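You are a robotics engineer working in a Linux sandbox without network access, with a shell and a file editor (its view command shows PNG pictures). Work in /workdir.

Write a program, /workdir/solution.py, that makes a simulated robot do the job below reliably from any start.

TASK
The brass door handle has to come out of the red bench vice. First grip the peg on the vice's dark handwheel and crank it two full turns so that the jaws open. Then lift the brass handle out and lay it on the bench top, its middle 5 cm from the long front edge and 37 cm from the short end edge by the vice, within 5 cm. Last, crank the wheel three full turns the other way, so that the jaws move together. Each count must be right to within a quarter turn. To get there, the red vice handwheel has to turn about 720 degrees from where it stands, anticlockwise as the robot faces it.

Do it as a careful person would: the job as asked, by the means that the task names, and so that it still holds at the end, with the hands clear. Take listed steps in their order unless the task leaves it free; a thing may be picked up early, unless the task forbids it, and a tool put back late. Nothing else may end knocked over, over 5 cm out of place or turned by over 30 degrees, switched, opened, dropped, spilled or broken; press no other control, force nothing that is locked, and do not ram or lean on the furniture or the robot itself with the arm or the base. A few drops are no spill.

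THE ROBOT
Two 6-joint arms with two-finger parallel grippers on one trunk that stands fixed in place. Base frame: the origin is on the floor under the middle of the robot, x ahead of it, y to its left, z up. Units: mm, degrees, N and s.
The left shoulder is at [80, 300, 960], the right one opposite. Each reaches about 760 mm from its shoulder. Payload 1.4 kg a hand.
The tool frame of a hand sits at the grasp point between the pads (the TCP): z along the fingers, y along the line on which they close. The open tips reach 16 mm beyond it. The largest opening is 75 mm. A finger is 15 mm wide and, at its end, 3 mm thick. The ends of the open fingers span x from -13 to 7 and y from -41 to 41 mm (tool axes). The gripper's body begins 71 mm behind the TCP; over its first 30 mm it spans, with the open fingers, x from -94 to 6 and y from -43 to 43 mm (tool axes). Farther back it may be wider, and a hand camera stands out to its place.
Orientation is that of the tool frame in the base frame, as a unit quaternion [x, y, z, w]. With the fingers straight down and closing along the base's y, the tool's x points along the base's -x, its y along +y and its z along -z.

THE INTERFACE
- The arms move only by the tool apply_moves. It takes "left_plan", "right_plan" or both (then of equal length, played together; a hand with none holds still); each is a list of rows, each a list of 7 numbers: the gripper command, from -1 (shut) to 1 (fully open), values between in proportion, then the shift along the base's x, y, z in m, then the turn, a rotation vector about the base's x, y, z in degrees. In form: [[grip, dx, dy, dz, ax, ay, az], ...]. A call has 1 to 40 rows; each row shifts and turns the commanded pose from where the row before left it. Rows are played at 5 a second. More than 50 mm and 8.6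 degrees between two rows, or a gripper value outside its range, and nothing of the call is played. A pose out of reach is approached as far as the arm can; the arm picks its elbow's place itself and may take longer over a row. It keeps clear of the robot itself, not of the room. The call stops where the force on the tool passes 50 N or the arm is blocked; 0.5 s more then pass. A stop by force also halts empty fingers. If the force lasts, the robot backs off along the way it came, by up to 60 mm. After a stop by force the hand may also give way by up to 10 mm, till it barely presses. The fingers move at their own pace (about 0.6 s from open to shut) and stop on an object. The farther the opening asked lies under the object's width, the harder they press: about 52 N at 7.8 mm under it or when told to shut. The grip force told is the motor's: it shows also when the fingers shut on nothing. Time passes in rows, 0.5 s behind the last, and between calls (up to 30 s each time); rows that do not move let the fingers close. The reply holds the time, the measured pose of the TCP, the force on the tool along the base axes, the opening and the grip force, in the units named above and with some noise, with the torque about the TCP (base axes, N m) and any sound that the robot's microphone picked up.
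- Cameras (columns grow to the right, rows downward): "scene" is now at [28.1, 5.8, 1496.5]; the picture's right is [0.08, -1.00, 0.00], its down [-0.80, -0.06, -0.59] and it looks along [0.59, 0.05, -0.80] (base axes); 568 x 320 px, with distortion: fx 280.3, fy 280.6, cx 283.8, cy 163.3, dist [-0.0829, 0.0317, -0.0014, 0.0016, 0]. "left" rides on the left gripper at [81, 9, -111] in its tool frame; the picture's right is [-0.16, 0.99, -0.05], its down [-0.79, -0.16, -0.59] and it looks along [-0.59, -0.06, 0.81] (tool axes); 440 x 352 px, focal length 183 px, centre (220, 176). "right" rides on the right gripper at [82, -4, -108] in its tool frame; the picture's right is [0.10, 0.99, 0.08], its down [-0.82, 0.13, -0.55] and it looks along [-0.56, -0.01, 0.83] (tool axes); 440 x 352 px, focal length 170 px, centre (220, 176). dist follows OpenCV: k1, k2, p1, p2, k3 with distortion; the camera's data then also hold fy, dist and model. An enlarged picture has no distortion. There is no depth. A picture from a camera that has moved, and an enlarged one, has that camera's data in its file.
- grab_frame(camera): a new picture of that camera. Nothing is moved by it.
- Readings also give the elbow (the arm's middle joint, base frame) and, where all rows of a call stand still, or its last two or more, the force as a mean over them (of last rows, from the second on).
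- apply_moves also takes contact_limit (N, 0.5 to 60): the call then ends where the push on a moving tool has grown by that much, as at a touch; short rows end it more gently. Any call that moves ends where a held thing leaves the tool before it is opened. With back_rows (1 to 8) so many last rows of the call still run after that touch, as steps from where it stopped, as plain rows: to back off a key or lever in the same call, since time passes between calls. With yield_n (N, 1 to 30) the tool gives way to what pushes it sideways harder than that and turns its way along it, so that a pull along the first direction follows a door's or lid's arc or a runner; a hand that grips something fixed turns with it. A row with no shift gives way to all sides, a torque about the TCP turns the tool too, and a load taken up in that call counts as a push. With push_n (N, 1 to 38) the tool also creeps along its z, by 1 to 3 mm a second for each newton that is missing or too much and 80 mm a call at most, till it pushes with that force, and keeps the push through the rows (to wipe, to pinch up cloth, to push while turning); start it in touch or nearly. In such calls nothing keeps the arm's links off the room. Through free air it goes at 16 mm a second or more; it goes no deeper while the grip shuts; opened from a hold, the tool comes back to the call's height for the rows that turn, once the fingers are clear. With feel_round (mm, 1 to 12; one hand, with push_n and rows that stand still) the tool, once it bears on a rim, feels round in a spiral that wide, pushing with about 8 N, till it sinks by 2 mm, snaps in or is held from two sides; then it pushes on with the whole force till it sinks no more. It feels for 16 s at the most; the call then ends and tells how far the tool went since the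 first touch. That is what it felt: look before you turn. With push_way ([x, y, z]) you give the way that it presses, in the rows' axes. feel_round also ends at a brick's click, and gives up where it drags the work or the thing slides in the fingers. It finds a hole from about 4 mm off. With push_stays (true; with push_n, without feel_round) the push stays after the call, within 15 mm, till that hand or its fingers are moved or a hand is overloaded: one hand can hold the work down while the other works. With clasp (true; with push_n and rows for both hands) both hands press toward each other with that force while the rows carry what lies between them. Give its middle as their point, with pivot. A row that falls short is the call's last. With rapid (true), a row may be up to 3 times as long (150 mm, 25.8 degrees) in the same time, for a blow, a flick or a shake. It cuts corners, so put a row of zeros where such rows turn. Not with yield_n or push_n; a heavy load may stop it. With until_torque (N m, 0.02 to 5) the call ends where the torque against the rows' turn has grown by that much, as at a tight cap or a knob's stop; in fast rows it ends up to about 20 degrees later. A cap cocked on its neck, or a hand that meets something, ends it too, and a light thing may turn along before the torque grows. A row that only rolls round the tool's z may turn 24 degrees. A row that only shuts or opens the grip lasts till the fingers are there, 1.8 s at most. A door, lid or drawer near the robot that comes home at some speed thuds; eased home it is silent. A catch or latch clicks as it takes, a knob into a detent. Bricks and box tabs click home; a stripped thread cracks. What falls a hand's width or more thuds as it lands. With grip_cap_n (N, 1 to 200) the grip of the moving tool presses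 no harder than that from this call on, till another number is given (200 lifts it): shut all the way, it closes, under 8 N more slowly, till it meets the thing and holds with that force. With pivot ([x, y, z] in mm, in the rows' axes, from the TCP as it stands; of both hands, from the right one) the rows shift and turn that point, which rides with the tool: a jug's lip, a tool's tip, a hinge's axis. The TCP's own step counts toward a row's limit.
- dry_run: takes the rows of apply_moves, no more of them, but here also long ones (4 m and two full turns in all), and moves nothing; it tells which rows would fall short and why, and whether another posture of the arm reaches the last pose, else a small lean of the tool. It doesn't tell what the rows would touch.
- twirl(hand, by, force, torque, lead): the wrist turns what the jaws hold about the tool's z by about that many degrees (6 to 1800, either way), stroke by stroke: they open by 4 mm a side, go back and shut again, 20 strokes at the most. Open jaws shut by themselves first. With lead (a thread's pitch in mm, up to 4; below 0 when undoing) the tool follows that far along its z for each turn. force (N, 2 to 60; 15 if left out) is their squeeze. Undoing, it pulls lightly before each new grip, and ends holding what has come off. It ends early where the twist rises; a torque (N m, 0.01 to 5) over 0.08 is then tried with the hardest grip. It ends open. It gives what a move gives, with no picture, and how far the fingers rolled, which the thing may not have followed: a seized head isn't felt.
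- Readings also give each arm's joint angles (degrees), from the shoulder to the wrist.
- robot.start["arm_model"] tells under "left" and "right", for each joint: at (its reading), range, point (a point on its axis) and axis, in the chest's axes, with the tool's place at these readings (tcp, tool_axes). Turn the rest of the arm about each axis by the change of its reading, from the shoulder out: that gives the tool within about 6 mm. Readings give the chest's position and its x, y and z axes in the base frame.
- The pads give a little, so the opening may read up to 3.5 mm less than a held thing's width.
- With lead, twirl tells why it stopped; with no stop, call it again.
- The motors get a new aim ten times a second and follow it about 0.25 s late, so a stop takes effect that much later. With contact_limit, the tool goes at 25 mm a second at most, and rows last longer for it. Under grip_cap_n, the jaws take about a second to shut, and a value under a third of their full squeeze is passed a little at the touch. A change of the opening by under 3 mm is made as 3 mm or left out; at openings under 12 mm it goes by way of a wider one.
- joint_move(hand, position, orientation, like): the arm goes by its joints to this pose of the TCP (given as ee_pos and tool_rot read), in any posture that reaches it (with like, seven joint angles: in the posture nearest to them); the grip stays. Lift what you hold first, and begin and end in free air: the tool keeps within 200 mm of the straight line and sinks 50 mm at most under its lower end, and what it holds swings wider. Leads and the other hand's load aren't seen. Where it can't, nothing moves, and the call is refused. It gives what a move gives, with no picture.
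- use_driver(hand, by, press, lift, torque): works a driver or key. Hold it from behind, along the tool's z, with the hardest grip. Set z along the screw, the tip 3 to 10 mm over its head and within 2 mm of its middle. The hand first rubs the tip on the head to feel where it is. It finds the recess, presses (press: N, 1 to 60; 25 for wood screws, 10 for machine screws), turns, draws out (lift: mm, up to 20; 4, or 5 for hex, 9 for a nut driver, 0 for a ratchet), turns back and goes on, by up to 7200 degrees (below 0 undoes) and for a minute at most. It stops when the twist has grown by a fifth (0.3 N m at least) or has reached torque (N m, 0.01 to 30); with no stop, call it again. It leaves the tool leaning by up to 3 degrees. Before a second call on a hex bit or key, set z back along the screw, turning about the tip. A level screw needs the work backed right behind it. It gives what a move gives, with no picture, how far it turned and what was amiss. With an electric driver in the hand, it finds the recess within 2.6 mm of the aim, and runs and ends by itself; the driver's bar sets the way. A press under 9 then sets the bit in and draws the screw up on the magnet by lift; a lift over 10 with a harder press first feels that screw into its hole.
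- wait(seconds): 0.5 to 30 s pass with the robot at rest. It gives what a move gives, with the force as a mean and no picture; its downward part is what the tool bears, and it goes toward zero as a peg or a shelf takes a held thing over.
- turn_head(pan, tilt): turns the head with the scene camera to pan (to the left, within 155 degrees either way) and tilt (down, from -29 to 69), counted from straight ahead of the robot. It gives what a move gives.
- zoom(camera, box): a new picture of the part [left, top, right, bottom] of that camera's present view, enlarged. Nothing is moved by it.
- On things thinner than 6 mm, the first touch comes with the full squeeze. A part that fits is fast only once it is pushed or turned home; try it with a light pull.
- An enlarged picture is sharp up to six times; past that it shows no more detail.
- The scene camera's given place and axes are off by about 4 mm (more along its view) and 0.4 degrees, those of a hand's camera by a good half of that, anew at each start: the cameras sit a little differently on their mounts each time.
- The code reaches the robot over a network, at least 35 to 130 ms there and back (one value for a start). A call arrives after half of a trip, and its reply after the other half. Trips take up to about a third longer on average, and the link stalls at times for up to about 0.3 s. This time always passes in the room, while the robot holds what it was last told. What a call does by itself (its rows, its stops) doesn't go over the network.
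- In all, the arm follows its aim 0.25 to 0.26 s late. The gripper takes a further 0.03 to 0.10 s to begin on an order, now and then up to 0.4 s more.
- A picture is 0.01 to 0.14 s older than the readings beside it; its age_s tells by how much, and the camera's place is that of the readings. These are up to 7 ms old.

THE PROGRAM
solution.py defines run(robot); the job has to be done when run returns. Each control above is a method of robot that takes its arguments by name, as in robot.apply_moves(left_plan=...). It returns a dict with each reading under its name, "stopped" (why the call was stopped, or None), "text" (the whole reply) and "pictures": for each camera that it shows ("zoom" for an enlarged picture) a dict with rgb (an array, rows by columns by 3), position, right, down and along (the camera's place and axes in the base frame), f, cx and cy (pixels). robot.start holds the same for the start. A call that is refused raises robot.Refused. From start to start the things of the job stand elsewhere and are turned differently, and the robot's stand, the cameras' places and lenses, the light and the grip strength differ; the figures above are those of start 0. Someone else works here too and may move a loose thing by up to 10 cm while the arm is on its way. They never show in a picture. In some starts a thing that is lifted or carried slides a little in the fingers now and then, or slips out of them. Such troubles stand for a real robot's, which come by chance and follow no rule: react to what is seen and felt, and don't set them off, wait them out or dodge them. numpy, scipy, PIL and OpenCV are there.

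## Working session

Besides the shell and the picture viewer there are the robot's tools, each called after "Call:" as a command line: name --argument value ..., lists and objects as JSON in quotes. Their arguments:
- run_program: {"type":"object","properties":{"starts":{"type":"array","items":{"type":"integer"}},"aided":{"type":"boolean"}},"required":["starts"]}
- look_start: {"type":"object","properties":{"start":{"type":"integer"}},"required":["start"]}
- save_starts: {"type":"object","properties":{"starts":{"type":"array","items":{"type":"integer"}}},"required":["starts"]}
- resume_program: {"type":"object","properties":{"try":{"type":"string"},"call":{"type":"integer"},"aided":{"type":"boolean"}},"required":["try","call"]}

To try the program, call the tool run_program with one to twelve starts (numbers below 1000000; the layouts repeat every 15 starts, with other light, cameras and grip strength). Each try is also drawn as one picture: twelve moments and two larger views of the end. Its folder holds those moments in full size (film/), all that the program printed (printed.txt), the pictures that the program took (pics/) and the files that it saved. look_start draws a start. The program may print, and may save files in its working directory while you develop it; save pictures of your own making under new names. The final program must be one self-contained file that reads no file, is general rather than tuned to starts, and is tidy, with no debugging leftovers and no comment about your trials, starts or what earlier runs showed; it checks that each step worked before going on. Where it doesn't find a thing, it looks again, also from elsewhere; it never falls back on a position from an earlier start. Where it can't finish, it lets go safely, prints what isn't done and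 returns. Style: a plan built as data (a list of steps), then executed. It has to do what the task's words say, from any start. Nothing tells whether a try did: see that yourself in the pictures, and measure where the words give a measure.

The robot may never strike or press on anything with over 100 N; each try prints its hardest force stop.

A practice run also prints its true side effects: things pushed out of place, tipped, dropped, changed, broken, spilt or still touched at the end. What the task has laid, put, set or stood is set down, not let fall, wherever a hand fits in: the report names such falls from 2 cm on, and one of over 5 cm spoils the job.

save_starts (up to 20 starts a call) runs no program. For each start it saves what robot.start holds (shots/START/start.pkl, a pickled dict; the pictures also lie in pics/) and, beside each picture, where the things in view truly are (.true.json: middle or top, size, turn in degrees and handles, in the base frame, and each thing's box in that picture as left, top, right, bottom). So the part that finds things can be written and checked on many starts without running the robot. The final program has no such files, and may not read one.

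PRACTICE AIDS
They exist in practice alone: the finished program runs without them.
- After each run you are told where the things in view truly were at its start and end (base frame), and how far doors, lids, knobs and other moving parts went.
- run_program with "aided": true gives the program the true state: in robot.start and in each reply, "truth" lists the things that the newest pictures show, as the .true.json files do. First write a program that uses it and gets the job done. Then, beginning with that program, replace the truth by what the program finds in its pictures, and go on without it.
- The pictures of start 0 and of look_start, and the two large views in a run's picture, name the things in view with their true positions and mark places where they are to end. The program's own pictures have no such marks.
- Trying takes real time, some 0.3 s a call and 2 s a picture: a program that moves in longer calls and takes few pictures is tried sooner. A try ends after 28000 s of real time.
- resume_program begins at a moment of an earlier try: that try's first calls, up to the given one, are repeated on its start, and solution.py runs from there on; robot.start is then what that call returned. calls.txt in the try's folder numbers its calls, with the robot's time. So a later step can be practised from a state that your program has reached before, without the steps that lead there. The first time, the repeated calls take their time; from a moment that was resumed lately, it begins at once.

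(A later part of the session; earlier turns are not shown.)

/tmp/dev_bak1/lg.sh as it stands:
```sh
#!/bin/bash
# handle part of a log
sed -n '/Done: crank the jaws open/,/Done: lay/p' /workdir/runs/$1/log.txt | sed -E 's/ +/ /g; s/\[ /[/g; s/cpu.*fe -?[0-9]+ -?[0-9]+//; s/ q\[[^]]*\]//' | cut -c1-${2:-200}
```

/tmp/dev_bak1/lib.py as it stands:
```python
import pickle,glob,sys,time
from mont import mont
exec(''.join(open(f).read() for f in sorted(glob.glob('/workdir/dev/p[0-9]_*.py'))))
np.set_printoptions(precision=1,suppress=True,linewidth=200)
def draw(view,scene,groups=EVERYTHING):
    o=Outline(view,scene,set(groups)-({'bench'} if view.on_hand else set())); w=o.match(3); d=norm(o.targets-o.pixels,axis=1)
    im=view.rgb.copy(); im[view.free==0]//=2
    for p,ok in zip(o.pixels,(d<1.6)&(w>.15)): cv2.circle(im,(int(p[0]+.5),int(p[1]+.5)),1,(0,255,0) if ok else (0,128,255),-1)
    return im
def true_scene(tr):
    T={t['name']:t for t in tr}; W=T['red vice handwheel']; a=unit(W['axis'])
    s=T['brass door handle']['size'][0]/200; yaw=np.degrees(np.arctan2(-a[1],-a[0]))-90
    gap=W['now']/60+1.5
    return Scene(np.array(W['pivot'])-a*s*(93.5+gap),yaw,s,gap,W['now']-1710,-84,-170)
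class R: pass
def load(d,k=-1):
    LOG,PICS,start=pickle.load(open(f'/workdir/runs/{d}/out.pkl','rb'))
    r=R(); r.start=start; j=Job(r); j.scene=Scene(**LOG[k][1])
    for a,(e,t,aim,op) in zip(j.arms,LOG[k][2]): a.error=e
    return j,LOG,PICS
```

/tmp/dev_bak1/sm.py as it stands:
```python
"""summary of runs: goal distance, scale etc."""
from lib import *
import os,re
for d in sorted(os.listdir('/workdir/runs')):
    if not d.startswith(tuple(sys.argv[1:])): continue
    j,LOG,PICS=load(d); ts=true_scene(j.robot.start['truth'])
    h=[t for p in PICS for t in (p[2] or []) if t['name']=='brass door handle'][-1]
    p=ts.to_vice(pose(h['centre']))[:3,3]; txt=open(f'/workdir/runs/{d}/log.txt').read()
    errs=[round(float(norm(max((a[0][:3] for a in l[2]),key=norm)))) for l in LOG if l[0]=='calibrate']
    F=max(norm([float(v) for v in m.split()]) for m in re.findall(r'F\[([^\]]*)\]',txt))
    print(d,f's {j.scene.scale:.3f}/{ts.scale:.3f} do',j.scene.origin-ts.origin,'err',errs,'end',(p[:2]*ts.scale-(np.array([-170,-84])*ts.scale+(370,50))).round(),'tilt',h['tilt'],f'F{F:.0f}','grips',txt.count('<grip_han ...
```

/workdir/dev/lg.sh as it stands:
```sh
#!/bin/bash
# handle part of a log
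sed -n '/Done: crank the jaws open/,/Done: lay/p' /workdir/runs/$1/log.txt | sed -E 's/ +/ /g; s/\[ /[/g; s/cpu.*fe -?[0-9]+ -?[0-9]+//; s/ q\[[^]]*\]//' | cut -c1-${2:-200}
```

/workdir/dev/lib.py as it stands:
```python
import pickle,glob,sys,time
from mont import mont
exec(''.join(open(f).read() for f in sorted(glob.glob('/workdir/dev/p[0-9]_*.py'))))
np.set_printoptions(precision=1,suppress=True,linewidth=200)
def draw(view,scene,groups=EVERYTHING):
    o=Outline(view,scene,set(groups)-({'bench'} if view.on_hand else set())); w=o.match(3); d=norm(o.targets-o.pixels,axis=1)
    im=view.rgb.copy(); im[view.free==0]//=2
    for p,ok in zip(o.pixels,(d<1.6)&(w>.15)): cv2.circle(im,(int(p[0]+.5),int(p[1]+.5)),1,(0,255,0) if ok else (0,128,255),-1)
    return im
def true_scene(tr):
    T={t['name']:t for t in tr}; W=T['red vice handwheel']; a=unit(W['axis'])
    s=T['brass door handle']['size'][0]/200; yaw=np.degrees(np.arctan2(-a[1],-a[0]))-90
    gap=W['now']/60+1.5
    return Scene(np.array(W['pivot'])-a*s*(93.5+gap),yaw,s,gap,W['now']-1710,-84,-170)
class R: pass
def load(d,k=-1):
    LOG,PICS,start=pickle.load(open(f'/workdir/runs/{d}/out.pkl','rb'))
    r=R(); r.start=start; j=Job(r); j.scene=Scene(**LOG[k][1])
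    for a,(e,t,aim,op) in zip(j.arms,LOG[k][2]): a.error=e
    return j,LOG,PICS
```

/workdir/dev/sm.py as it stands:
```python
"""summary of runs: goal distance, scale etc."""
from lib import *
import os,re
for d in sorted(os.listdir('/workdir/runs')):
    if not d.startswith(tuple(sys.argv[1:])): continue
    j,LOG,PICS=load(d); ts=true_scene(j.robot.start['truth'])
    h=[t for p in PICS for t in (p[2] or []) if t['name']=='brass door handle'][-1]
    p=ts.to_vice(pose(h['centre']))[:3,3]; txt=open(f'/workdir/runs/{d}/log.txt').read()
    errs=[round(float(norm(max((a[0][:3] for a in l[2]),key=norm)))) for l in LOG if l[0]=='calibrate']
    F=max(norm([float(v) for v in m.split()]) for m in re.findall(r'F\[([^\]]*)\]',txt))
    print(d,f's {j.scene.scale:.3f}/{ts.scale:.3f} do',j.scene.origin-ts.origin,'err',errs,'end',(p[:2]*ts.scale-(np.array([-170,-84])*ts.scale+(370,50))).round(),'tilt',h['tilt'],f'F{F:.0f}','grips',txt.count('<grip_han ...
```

```bash
cd /workdir/dev && python3 sm.py 040
```

```text
040_start217 s 0.992/1.000 do [-3.4  3.3  5.1] err [9, 10, 10] end [ 1. -2.] tilt 0 F14 grips 1 strokes 4 stops 0
040_start218 s 1.021/1.020 do [10.3 -1.2 -3.3] err [3, 3, 8] end [-2.  2.] tilt 0 F13 grips 1 strokes 4 stops 0
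040_start222 s 0.981/1.000 do [-5.9  7.6  4.6] err [13, 13, 13, 13] end [12. -3.] tilt 90 F15 grips 2 strokes 4 stops 1
040_start225 s 1.011/1.000 do [ 1.8 -3.1 -2. ] err [7, 7, 10, 9] end [ 1. 12.] tilt 90 F15 grips 1 strokes 6 stops 0
040_start239 s 0.988/1.000 do [-0.3 -0.6  7.8] err [15, 16, 14, 15] end [ 0. 12.] tilt 0 F13 grips 2 strokes 8 stops 1
040_start260 s 1.029/1.020 do [8.5 2.7 2.4] err [6, 6, 12] end [-1.  0.] tilt 90 F20 grips 1 strokes 5 stops 0
040_start265 s 1.021/1.020 do [ 7.8  0.8 -2.2] err [9, 10, 10, 10] end [-0. 29.] tilt 90 F13 grips 1 strokes 6 stops 0
040_start285 s 0.989/1.000 do [-3.  -0.8  3.7] err [5, 5, 10, 7] end [ 6. 27.] tilt 90 F16 grips 1 strokes 6 stops 0
```

```bash
cd /workdir/dev && ./lg.sh 040_start222 260 | sed -n '/lift_handle/,$p' | grep -v "^<\(let_go\|plan\|calib\)" | sed -E 's/ F\[[^]]*\]//' | head -24; echo; ./lg.sh 040_start239 300 | sed -E 's/ M\[[^]]*\]//' | head -19; for s in 265 285 260; do echo == $s; ./lg.sh 040_start$s 150 | grep -E "^ carry" | tail -1;  ./lg.sh 040_start$s 150 | sed -n '/lift_handle/,/let_go/p' | tail -6 | sed -E 's/ F\[[^]]*\]//'; done
```

```text
<lift_handle>  h[1. -31.3 10. -0.2 -0.1 0.4] hb[667.2 -146.1 950.5] 
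 #81 r t165 n3 p[442.4 -325. 938.2] lag[11.1 -0.2 23.2 -0.2 -5.1 -0. ] M[12. 57. -3.] gap 32.6 
 #82 r t167 n2 p[448. -324.6 952.6] lag[0. 0. 0. 0. 0. 0.] M[-1. 2. 0.] gap 0.0 ('STOP', 'stopped in row 1 (right hand): the held thing left the tool; the commanded pose is now the measured one', 't: 166.6\nleft_ee_pos: [335.1, 473.0, 1049.3]\n
 #83 r t168 n3 p[448. -324.4 952.6] lag[0. -0.2 0. 0. 0. 0. ] M[0. -8. 1.] gap 11.8 
 #84 r t171 n10 p[394.9 -328.8 993.8] lag[-1. 0.4 -0.6 -0.2 0.1 0.2] M[2. -7. -3.] gap 11.8 
<lay_handle>  h[204.2 -30.6 17.1 2.1 3.6 1. ] hb[512.3 -271.7 957.4] 
 #85 r t174 n12 p[297.5 -528.4 1049. ] lag[0.5 -0.3 -0. 0.7 -0.1 -0.1] M[-7. -1. 4.] gap 75.1 
<find_handle>  h[212.5 -21.1 -46. 95.5 8. 7.2] hb[511.8 -284. 895.4] 
 carry right 1 24 0 12 54 [-34.2 -94. 0. ] [94. -34.2 -0. ]
 #89 r t187 n13 p[477. -297.5 971.5] lag[0.5 2.6 -1.8 0.4 0.8 0.6] M[-6. -9. -12.] gap 75.1 
 #92 r t190 n4 p[487. -289.5 947.2] lag[-0.6 0.3 -5.8 -0.2 0.6 -0.1] M[3. 9. 1.] gap 48.1 
 #93 r t191 n1 p[486.1 -289.7 942.2] lag[-0.3 0.8 -5.5 -0.4 0.9 0.1] M[6. 3. 6.] gap 48.1 
 #94 r t193 n5 p[499.2 -281.6 906.3] lag[-0.8 0.2 -6.9 -0.5 1. -0. ] M[2. 6. 4.] gap 48.1 
 #95 r t194 n4 p[500.3 -282.9 905.6] lag[-1.9 1.5 -6.2 -0.2 1.2 0. ] M[4. 3. -4.] gap 11.8 
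<grip_handle>  h[212.3 -20.4 -46.1 96.6 8.4 7. ] hb[512.3 -284.5 895.4] 
 #96 r t196 n2 p[490.7 -283.2 912.4] lag[7.7 1.8 6.7 0. -1.4 0.1] M[2. -7. 1.] gap 11.8 
 #97 r t197 n1 p[498.6 -281.9 921.6] lag[6.4 1.7 6.5 0.1 -1.5 0.1] M[-3. -1. 3.] gap 11.8 
 #98 r t198 n2 p[497.7 -282. 929. ] lag[7.3 1.8 10.9 0.1 -2. 0.2] M[2. -7. 3.] gap 11.8 
 #99 r t198 n1 p[498.2 -281.6 931.3] lag[7.7 1.6 13.8 0.2 -2.7 0.3] M[0. 0. 3.] gap 11.8 
 #100 r t199 n1 p[498.8 -281.8 931.7] lag[7.7 1.7 16.8 0.1 -3.3 0.2] M[0. -1. -2.] gap 11.8 
<lift_handle>  h[212.3 -20.4 -46.1 96.6 8.4 7. ] hb[512.3 -284.5 895.4] 
 #101 r t200 n2 p[495.1 -271. 944.9] lag[5.9 1.9 5. 0.6 -1.2 0.2] M[-2. -8. 3.] gap 11.8 
 #102 r t201 n1 p[496.3 -271.3 939.7] lag[4.7 2.2 1.6 0.5 -1.1 0.1] M[-6. 5. -2.] gap 11.8 
 #103 r t202 n1 p[493.8 -271.3 930.6] lag[4.9 2.6 1.6 0.4 -0.7 0.1] M[-6. 12. 1.] gap 11.8 

Done: crank the jaws open by two turns
<find_handle>  h[1.6 -33.2 10. 1.3 -0.7 -0.6] hb[471.8 511.1 948.7] 
<plan_carry>  h[1.6 -33.2 10. 1.3 -0.7 -0.6] hb[471.8 511.1 948.7] 
 carry left 1 18 80 43 42 [-50. 62.3 -60.2] [-86.6 -36. 34.7]
 #67 l t149 n18 p[417.8 402.3 994.9] lag[2.1 -2.4 -0.4 0.1 0.2 -0.9] F[-3.5 1.5 -0.3] gap 75.1 
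<calibrate>  h[0.1 -32.6 10. -0.1 -0.6 -0.4] hb[472.4 512.5 948.7] 
 #70 l t152 n3 p[437.6 416.2 977.6] lag[3.4 -0.9 -0.3 -0.4 0.2 -0.1] F[-4.7 0.3 -1.6] gap 75.1 
 #71 l t153 n1 p[440.4 415.3 976.2] lag[3.3 -0.8 0.8 -0.5 0.2 -0.3] F[-5.8 0.4 -3. ] gap 75.1 
 #72 l t154 n5 p[463.7 431.9 950.2] lag[5.5 1.6 2.5 0. -0.1 -0.2] F[-4.9 -1.3 0.4] gap 75.1 
 #73 l t155 n1 p[466. 435.1 953.5] lag[5.4 0.2 1.4 -0.1 -0.1 -0.1] F[-3.6 -0.8 0.3] gap 75.1 
 #74 l t157 n4 p[474.3 434.6 964.6] lag[-2.9 0.7 -9.7 -0.7 2.3 0.3] F[3. -1.4 1.9] gap 23.8 
<grip_handle> TROUBLE the fingers did not get a good hold of the handle
Trying again: the fingers did not get a good hold of the handle
 #75 l t158 n3 p[471.8 434.3 960.1] lag[-0.4 1. -5.2 -0.2 1.2 0.1] F[0.1 -0.5 1.1] gap 35.6 
 #76 l t161 n10 p[431.6 405.2 1003.9] lag[1.1 0.8 6.8 -0. -0.8 0.4] F[1.9 0.6 -2.1] gap 35.6 
<let_go>  h[0.1 -32.6 10. -0.1 -0.6 -0.4] hb[472.4 512.5 948.7] 
 #77 l t165 n18 p[143. 617.4 1047.4] lag[0.2 1.9 1.7 -0.4 -0.6 0.2] F[-0.5 -3.4 -4.8] gap 74.8 
<find_handle>  h[1.5 -19.1 10. -0. -1.3 4.2] hb[485.7 510.9 948.6] 
<plan_carry>  h[1.5 -19.1 10. -0. -1.3 4.2] hb[485.7 510.9 948.6] 
== 265
 carry right 0.55 25 80 43 40 [-76.6 51.3 -38.7] [64.3 61.2 -46.1]
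 #98 r t192 n2 p[658. -210.4 942.1] lag[7.9 3.9 14.1 1.2 -2.8 1.1] M[-16. -9. -3.] gap 43.0 
 #99 r t193 n1 p[654.9 -211.9 933.3] lag[8.3 5.3 15.1 1.6 -3. 1.2] M[-29. -1. -10.] gap 43.0 
 #100 r t195 n6 p[655.9 -210.5 921.6] lag[-1. 0.1 -8.1 -0.5 1. 0. ] M[14. -4. 10.] gap 43.0 
 #101 r t196 n3 p[658. -210.7 923.1] lag[-3.1 0.3 -9.6 -0.5 1.8 -0. ] M[-2. -7. 1.] gap 55.0 
 #102 r t199 n10 p[633.3 -253.9 957.2] lag[2.2 -0.6 15.2 0.4 -1.7 0.4] M[-7. -1. -7.] gap 55.0 
<let_go>  h[192. -35. -31.4 -21. -2.5 0.1] hb[659.3 -123.8 917.7] 
== 285
 carry right 1 1 80 43 39 [-76.6 51.3 -38.7] [64.3 61.2 -46.1]
 #101 r t204 n1 p[665.1 -197.5 924.4] lag[6.9 3.8 19.3 1.4 -3.3 1.1] M[-23. 3. 0.] gap 42.2 
 #102 r t206 n5 p[664.7 -200.8 912.5] lag[0.8 3.9 -1.9 0.2 0. 0.3] M[-11. -8. 2.] gap 42.2 
 #103 r t207 n2 p[664.8 -200.7 912.6] lag[0.7 3.8 -12. -0.1 0.3 0.4] M[-30. 19. 2.] gap 42.2 
 #104 r t209 n3 p[667.9 -201.4 916.5] lag[-2.4 4.5 -15.9 -0.1 1.6 0.4] M[4. -8. 5.] gap 54.2 
 #105 r t212 n11 p[650. -246.4 953.2] lag[0.4 -0.7 13.1 0.5 -1.1 -0. ] M[-6. -6. -6.] gap 54.2 
<let_go>  h[209.4 -34. -38. -21.7 -2.9 -0.3] hb[658.8 -117. 908.1] 
== 260
 carry right 0.55 25 80 43 40 [-76.6 51.3 -38.7] [64.3 61.2 -46.1]
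 #110 r t197 n1 p[636.7 -159.6 936.5] lag[9.1 2.6 17.3 1.5 -3.4 1.3] M[-21. 3. -2.] gap 42.3 
 #111 r t199 n6 p[635.5 -161.7 921.6] lag[1. 1.7 -4.8 0.3 0.5 0.6] M[-11. -3. -7.] gap 42.1 
 #112 r t200 n2 p[636.1 -160.8 921.2] lag[0.4 0.8 -14.4 0.3 0.7 0.6] M[-21. 20. -3.] gap 42.1 
 #113 r t202 n3 p[640.9 -160.8 925.3] lag[-4.4 0.8 -18.5 0.2 2.3 0.4] M[-9. -7. -2.] gap 54.3 
 #114 r t204 n11 p[613.8 -202.7 966.2] lag[1.4 0.1 8.6 0.1 -1.1 0.1] M[-5. -5. -3.] gap 54.3 
<let_go>  h[191.2 -34.7 -36.1 -21.2 -3.1 -0.6] hb[645.7 -74. 916.2] 
```

```bash
cd /workdir/dev && cat mk.sh && ./mk.sh && wc ../solution.py && sed -n 1,420p ../solution.py
```

```text
#!/bin/bash
# usage: mk.sh [hook.py ...]
cd /workdir/dev; cat p[0-9]_*.py "$@" > ../solution.py; python3 -m py_compile ../solution.py && wc -l ../solution.py; rm -rf ../__pycache__
1432 ../solution.py
 1432  7966 65866 ../solution.py
"""Crank the bench vice open, lay its brass handle on the bench, crank it shut.

An outline model of the vice, the handle and the bench corner is fitted to the
pictures. The head camera tells where things are; each hand's camera tells how
far that hand is from its readings. The job itself is the list PLAN at the end.

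Units are mm and degrees. A pose is a 4 x 4 matrix; a step is six numbers, a
shift and a rotation vector. The vice frame has its origin on the screw's axis
at the fixed jaw's face: x to the right, y away from the wheel, z up.
"""
import contextlib
import copy
import functools
import itertools
from dataclasses import dataclass, field, replace

import cv2
import numpy as np
from scipy.spatial import ConvexHull
from scipy.spatial.transform import Rotation


class Trouble(Exception):
    """A step did not work."""


class Mishap(Trouble):
    """Something went wrong that another attempt may put right."""


# ------------------------------------------------------------------ geometry

X, Y, Z = np.eye(3)
norm = np.linalg.norm


def unit(vector):
    return np.asarray(vector, float) / norm(vector)


def ramp(value, zero, one):
    return np.clip((value - zero) / (one - zero), 0, 1)


def wrap(angle):
    return (angle + 180) % 360 - 180


def bearing(vector):
    return np.degrees(np.arctan2(vector[1], vector[0]))


def rotation(vector):
    return cv2.Rodrigues(np.radians(np.asarray(vector, float)))[0]


def pose(point=(0, 0, 0), axes=np.eye(3)):
    matrix = np.eye(4)
    matrix[:3, :3], matrix[:3, 3] = axes, point
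    return matrix


def turned(vector):
    return pose(axes=rotation(vector))


def apply(matrix, points):
    return np.asarray(points, float) @ matrix[:3, :3].T + matrix[:3, 3]


def nudge(start, step):
    return pose(start[:3, 3] + step[:3], rotation(step[3:]) @ start[:3, :3])


def step_between(start, end):
    turn = Rotation.from_matrix(end[:3, :3] @ start[:3, :3].T)
    return np.r_[end[:3, 3] - start[:3, 3], turn.as_rotvec(degrees=True)]


def line(start, end, shift=25, turn=10):
    """Poses after start up to end, no farther apart than shift and turn."""
    step = step_between(start, end)
    count = int(max(norm(step[:3]) / shift, norm(step[3:]) / turn)) + 1
    return [nudge(start, step * (i + 1) / count) for i in range(count)]


def raised(start, height):
    return pose(height * Z) @ start


def drawn_back(tool, distance):
    return tool @ pose(-distance * Z)


# -------------------------------------------------------------------- shapes
# The proportions of the things. Their common size is measured at each start.

PITCH = 6            # jaw travel per turn of the wheel
CRANK_RADIUS = 42
PEG_RADIUS = 10
PEG_END = -159       # y of the peg's free end when the jaws are shut
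JAW_TOP = 66
SLIDE_TOP = 15       # of the steel bar that the handle lies across
BENCH_TOP = -60
HALF_LENGTH = 100    # of the handle
FOOT_AT = 80         # from the handle's middle to the middle of a foot
HALF_HEIGHT = 17     # of the handle on its feet
HALF_WIDTH = 14
BAR_AT = 11          # height of the bar's axis over the handle's middle


def box(x, y, z, radius=0):
    """Corner points of a box with rounded edges."""
    low, high = np.array([x, y, z], float).T
    bulge = np.array([unit(d) for d in itertools.product((0, 1), repeat=3) if any(d)])
    corner = (high - low) / 2 - radius + radius * (bulge if radius else bulge[:1])
    return np.vstack([(low + high) / 2 + corner * signs
                      for signs in itertools.product((-1, 1), repeat=3)])


def cylinder(axis, span, radius, centre=(0, 0), sides=28):
    angles = np.linspace(0, 2 * np.pi, sides, endpoint=False)
    ring = centre + radius * np.c_[np.cos(angles), np.sin(angles)]
    return np.vstack([np.insert(ring, axis, end, axis=1) for end in span])


class Part:
    """A convex piece of one colour that moves with its group."""

    def __init__(self, group, colour, points):
        self.group, self.colour, self.points = group, colour, points
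        self.faces = np.unique(ConvexHull(points).equations.round(5), axis=0)

    def distance(self, points):
        """Least distance of the points (group's frame) from the piece."""
        return (points @ self.faces[:, :3].T + self.faces[:, 3]).max(axis=1).min()

    def depths(self, eye, rays):
        """Where each ray (group's frame) enters the piece; inf for a miss."""
        slope = rays @ self.faces[:, :3].T + 1e-12
        depth = -(self.faces[:, :3] @ eye + self.faces[:, 3]) / slope
        enter = np.where(slope < 0, depth, 0).max(axis=1)
        leave = np.where(slope > 0, depth, np.inf).min(axis=1)
        return np.where(enter < leave, enter, np.inf)


PARTS = [
    Part("body", "red", cylinder(2, (BENCH_TOP, -42.5), 70, (0, 35))),
    Part("body", "red", box((-34, 34), (7, 126), (-42.5, 23), 8)),
    Part("body", "steel", box((-25, 25), (58, 112), (23, 28))),
    Part("body", "red", box((-50, 50), (4.5, 46), (12.5, 64), 6)),
    Part("body", "dark", box((-50, 50), (0, 4.5), (40, 64.5), 1)),
    Part("slide", "dark", box((-50, 50), (-4.5, 0), (40, 64.5), 1)),
    Part("slide", "red", box((-50, 50), (-39, -4), (-20.5, JAW_TOP), 6)),
    Part("slide", "steel", box((-15, 15), (-5, 50), (-15, SLIDE_TOP))),
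    Part("slide", "steel", cylinder(1, (-96, -38), 11, sides=12)),
    Part("slide", "dark", cylinder(1, (-104.5, -96), 54.7)),
    Part("peg", "dark", cylinder(1, (PEG_END, -104), PEG_RADIUS, (CRANK_RADIUS, 0), 16)),
    Part("handle", "brass", box((-HALF_LENGTH, HALF_LENGTH), (-12, 12), (5, HALF_HEIGHT), 4)),
    *(Part("handle", "brass",
           box((x - 10, x + 10), (-HALF_WIDTH, HALF_WIDTH), (-HALF_HEIGHT, 5), 2))
      for x in (-FOOT_AT, FOOT_AT)),
    Part("bench", "wood", box((0, 720), (0, 720), (BENCH_TOP - 40, BENCH_TOP))),
]
WHOLE_BENCH = Part("bench", "wood", box((0, 2400), (0, 900), (-1000, BENCH_TOP)))
VICE = ("body", "slide", "peg")
FIXTURES = VICE + ("bench",)
EVERYTHING = FIXTURES + ("handle",)


def grid(x, y, z, spacing=12):
    """Points that fill a box."""
    lines = [np.linspace(low, high, int((high - low) / spacing) + 2) for low, high in (x, y, z)]
    return np.array(list(itertools.product(*lines)))


def finger_points(gap, side):
    """Points on one finger, in the tool frame."""
    lengths, backs, thicknesses = (-70, -52, -38, 16), (-94, -88, -60, -10), (25, 25, 19, 3)
    return np.array([(x, side * (gap / 2 + y), z) for z in np.linspace(-70, 16, 11)
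                     for x in np.linspace(np.interp(z, lengths, backs), 6, 8)
                     for y in (0, np.interp(z, lengths, thicknesses))])


@functools.lru_cache(None)
def hand_points(gap):
    """Points on the fingers, the palm, the wrist and the camera on its stalk."""
    palm = grid((-94, 6), (-43, 43), (-90, -71), 20)
    wrist = cylinder(2, (-115, -140, -170, -205), 36, (-44, 0), 10)
    stalk = np.linspace((0, 0, -111), (70, 0, -111), 6)
    camera = grid((68, 95), (-18, 18), (-124, -97), 20)
    return np.vstack([finger_points(gap, -1), finger_points(gap, 1), palm, wrist, stalk, camera])


@dataclass(frozen=True, eq=False)
class Scene:
    """What is believed of the vice, the handle and the bench."""

    origin: np.ndarray
    yaw: float
    scale: float = 1.0
    gap: float = 2 * HALF_WIDTH     # between the jaws
    peg: float = 0.0                # anticlockwise from three o'clock, counting whole turns
    front: float = 0.0              # y of the bench's front edge
    end: float = 0.0                # x of the bench's end edge
    handle: np.ndarray = field(default_factory=lambda: pose((0, -18, 10)))

    @property
    def frame(self):
        return pose(self.origin, rotation(self.yaw * Z))

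    def to_base(self, local):
        return self.frame @ pose(self.scale * local[:3, 3], local[:3, :3])

    def to_vice(self, base):
        local = np.linalg.inv(self.frame) @ base
        return pose(local[:3, 3] / self.scale, local[:3, :3])

    def placements(self):
        """For each group, the map from its own frame to the base frame."""
        body = self.frame @ pose(axes=self.scale * np.eye(3))
        slide = body @ pose(-self.gap * Y)
        return {"body": body, "slide": slide, "peg": slide @ turned(-self.peg * Y),
                "handle": body @ self.handle, "bench": body @ pose((self.end, self.front, 0))}

    def point(self, group, point=(0, 0, 0)):
        return apply(self.placements()[group], point)

    def cranked(self, angle):
        return replace(self, peg=self.peg + angle, gap=self.gap + PITCH * angle / 360)

    def changed(self, changes):
        values = {}
        for name, change in changes.items():
            if name == "handle":
                values[name] = nudge(self.handle, change)
            else:
                values[name] = getattr(self, name) + np.squeeze(change)
        return replace(self, **values)

    def depths(self, eye, rays, groups):
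        """For each part and ray from the eye, where the ray enters the part."""
        depths, placed = np.full((len(PARTS), len(rays)), np.inf), self.placements()
        for index, part in enumerate(PARTS):
            if part.group in groups:
                back = np.linalg.inv(placed[part.group])
                depths[index] = part.depths(apply(back, eye), rays @ back[:3, :3].T)
        return depths

    def clearance(self, points, groups=EVERYTHING):
        local = {group: apply(np.linalg.inv(matrix), points)
                 for group, matrix in self.placements().items() if group in groups}
        return self.scale * min(part.distance(local[part.group])
                                for part in PARTS + [WHOLE_BENCH] if part.group in groups)


# -------------------------------------------------------------------- seeing

HEAD_DOUBT = (2, 2, 2, 0.2, 0.2, 0.2)   # how far a camera may be from its given pose
HAND_DOUBT = (7, 7, 7, 4, 4, 4)
GOOD_FIT = 0.5                          # share of an outline that has to lie on edges
FAR = 1e5


class View:
    """A picture with its camera; error is a step about the pivot."""

    def __init__(self, picture, tool=None, gap=None):
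        self.rgb = np.ascontiguousarray(picture["rgb"], np.uint8)
        self.size = np.array(self.rgb.shape[1::-1])
        self.focal = picture["f"]
        self.centre = np.array([picture["cx"], picture["cy"]]) - 0.5
        if picture.get("dist") is not None:
            matrix = np.c_[np.diag([self.focal, self.focal, 0])[:, :2], np.r_[self.centre, 1]]
            self.rgb = cv2.undistort(self.rgb, matrix, np.array(picture["dist"], float))
        axes = np.column_stack([picture[name] for name in ("right", "down", "along")])
        self.given = self.camera = pose(picture["position"], Rotation.from_matrix(axes).as_matrix())
        self.error = np.zeros(6)
        self.on_hand = tool is not None
        self.pivot = (tool if self.on_hand else self.given)[:3, 3]
        self.doubt = HAND_DOUBT if self.on_hand else HEAD_DOUBT
        self.free = np.ones(self.rgb.shape[:2], np.float32)
        if self.on_hand:
            self._mask_hand(tool, gap)
        self._sort_colours()

    def _mask_hand(self, tool, gap):
        palm = box((-94, 6), (-60, 60), (-110, -60))
        for points in (finger_points(gap, -1), finger_points(gap, 1), palm):
            self.fill(self.free, apply(tool, points), 0)
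        rim = int(0.04 * self.focal)
        self.free = cv2.erode(self.free, np.ones((rim, rim), np.uint8))

    def _sort_colours(self):
        self.smooth = cv2.GaussianBlur(self.rgb.astype(np.float32), (0, 0), 0.8)
        red, green, blue = self.smooth.transpose(2, 0, 1)
        light = red + green + blue + 30
        redness, yellowness = (red + blue - 2 * green) / light, (green - blue) / light
        not_red = ramp(redness, 0.15, 0.08)
        wood = ramp((red - blue) / light, 0.06, 0.14) * not_red
        logs = np.log(self.smooth + 8)
        tones = np.dstack([logs @ (1, -1, 0), logs @ (-0.5, 1, -0.5), logs @ (0, 1, -1), np.log(light)])
        tones -= np.median(np.vstack([tones[wood > 0.5], np.zeros(4)]), axis=0)     # against the wood's
        warm, olive, yellow, bright = np.float32(tones).transpose(2, 0, 1)
        self.colours = {
            "red": ramp(redness, 0.1, 0.2) * ramp((red - blue) / light, 0.05, 0.12),
            "dark": ramp(light, 330, 240) * ramp(np.hypot(redness, yellowness), 0.12, 0.06),
            "brass": ramp(olive, 0.04, 0.09) * ramp((red - blue) / light, 0.03, 0.07),
            "tarnish": ramp(warm, -0.03, -0.08) * ramp(yellow, -0.22, -0.12) * ramp(bright, 0.05, -0.1),
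            "wood": wood,
        }

    def corrected(self, error):
        view = copy.copy(self)
        view.error = error
        view.camera = nudge(pose(self.pivot), error) @ pose(-self.pivot) @ self.given
        return view

    @property
    def eye(self):
        return self.camera[:3, 3]

    def depth(self, points):
        return (points - self.eye) @ self.camera[:3, 2]

    def project(self, points):
        local = (points - self.eye) @ self.camera[:3, :3]
        return self.centre + self.focal * local[..., :2] / np.maximum(local[..., 2:], 1)

    def rays(self, pixels):
        flat = (np.asarray(pixels) - self.centre) / self.focal
        return flat @ self.camera[:3, :2].T + self.camera[:3, 2]

    def fill(self, image, points, value):
        hull = cv2.convexHull(self.project(points).round().astype(np.int32))
        cv2.fillConvexPoly(image, hull, value)


def pick(image, pixels):
    """The image's values at an array of rows of pixels; zero outside it."""
    return cv2.remap(image, pixels.astype(np.float32), None, cv2.INTER_LINEAR)


class Outline:
    """Points along the outlines that the parts of some groups show in a view."""

    def __init__(self, view, scene, groups, hiding=EVERYTHING):
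        self.view = view
        placed = scene.placements()
        rows = np.vstack([np.empty((0, 8))] + [
            self._trace(index, placed[part.group])
            for index, part in enumerate(PARTS) if part.group in groups and part.colour in view.colours])
        rows = rows[np.all((rows[:, 4:6] > 5) & (rows[:, 4:6] < view.size - 6), axis=1)]
        rows = rows[view.free[rows[:, 5].astype(int), rows[:, 4].astype(int)] > 0]
        if hiding and len(rows):
            rows = rows[self._shown(rows, scene, hiding)]
        parts = [PARTS[int(index)] for index in rows[:, 0]]
        self.group = np.array([part.group for part in parts], str)
        self.colour = np.array([part.colour for part in parts], str)
        self.points, self.pixels, self.normals = rows[:, 1:4], rows[:, 4:6], rows[:, 6:8]

    def _trace(self, index, placement):
        """Rows of part number, point, pixel and outward normal, 4 pixels apart."""
        points = PARTS[index].points
        corners = apply(placement, points)
        depth, pixels = self.view.depth(corners), self.view.project(corners)
        if depth.min() < 20:
            return np.empty((0, 8))
        first = cv2.convexHull(pixels.astype(np.float32), returnPoints=False)[:, 0]
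        second = np.roll(first, -1)
        ends = np.r_[0, np.cumsum(norm(pixels[second] - pixels[first], axis=1))]
        along = np.arange(0, ends[-1], 4)
        edge = np.searchsorted(ends, along, "right") - 1
        a, b, length = first[edge], second[edge], np.diff(ends)[edge, None]
        share = (along - ends[edge])[:, None] / length
        near, far = share / depth[b, None], (1 - share) / depth[a, None]
        way = (pixels[b] - pixels[a]) / length
        return np.c_[np.full(len(a), index), (near * points[b] + far * points[a]) / (near + far),
                     pixels[a] + share * length * way, way[:, 1], -way[:, 0]]

    def _shown(self, rows, scene, hiding):
        """Which points are neither hidden nor set against their own colour."""
        own, count = rows[:, 0].astype(int), len(rows)
        rays = self.view.rays(np.vstack([rows[:, 4:6] + side * rows[:, 6:8] for side in (-1.5, 1.5)]))
        depths = np.vstack([scene.depths(self.view.eye, rays, hiding), np.full(2 * count, FAR)])
        inner, outer = depths[:, :count], depths[:, count:]
        colours = np.array(["peg" if part.group == "peg" else part.colour for part in PARTS] + [""])
        return ((inner.argmin(axis=0) == own) & (outer.min(axis=0) > inner.min(axis=0) - 6)
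                & (colours[outer.argmin(axis=0)] != colours[own]))

    def match(self, reach):
        """Seek each point's edge within reach pixels; return how good the edges are."""
        self.targets, self.weights = self.pixels, np.zeros(len(self.pixels))
        if not len(self.pixels):
            return self.weights
        offsets = np.arange(-reach - 3, reach + 4)
        across = self.pixels[:, None] + offsets[:, None] * self.normals[:, None]
        sideways = self.normals[:, None, ::-1] * (-1.5, 1.5)

        def profile(image):
            return sum(pick(image, across + side * sideways) for side in (-1, 0, 1)) / 3

        rgb, own = profile(self.view.smooth), np.zeros(across.shape[:2])
        for colour in set(self.colour):
            own[self.colour == colour] = profile(self.view.colours[colour])[self.colour == colour]
        slope = norm(rgb[:, 4:-2] - rgb[:, 2:-4], axis=2)
        inside = np.maximum(own[:, :-6], own[:, 1:-5])
        outside = np.minimum(own[:, 6:], own[:, 5:-1]) * (self.group != "peg")[:, None]
        fits = (0.1 + inside) * (1.15 - outside)
        fits[self.colour == "brass"] = 0.5 + 0.5 * fits[self.colour == "brass"]   # it has bright glints
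        score = slope / (slope + 0.1 * norm(rgb[:, 3:-3], axis=2) + 2) * fits
        score *= np.exp(-0.5 * (offsets[3:-3] / reach) ** 2)
        free = pick(self.view.free, across)
        score *= free[:, :-6] * free[:, 6:]
        peaks = (slope[:, 1:-1] >= slope[:, :-2]) & (slope[:, 1:-1] >= slope[:, 2:])
        score = score[:, 1:-1] * peaks
        best = score.argmax(axis=1) + 1
        before, at, after = (slope[np.arange(len(best)), best + i] for i in (-1, 0, 1))
        between = np.clip((after - before) / np.maximum(2 * (2 * at - before - after), 1e-6), -0.5, 0.5)
        self.targets = self.pixels + (best - reach + between)[:, None] * self.normals
```

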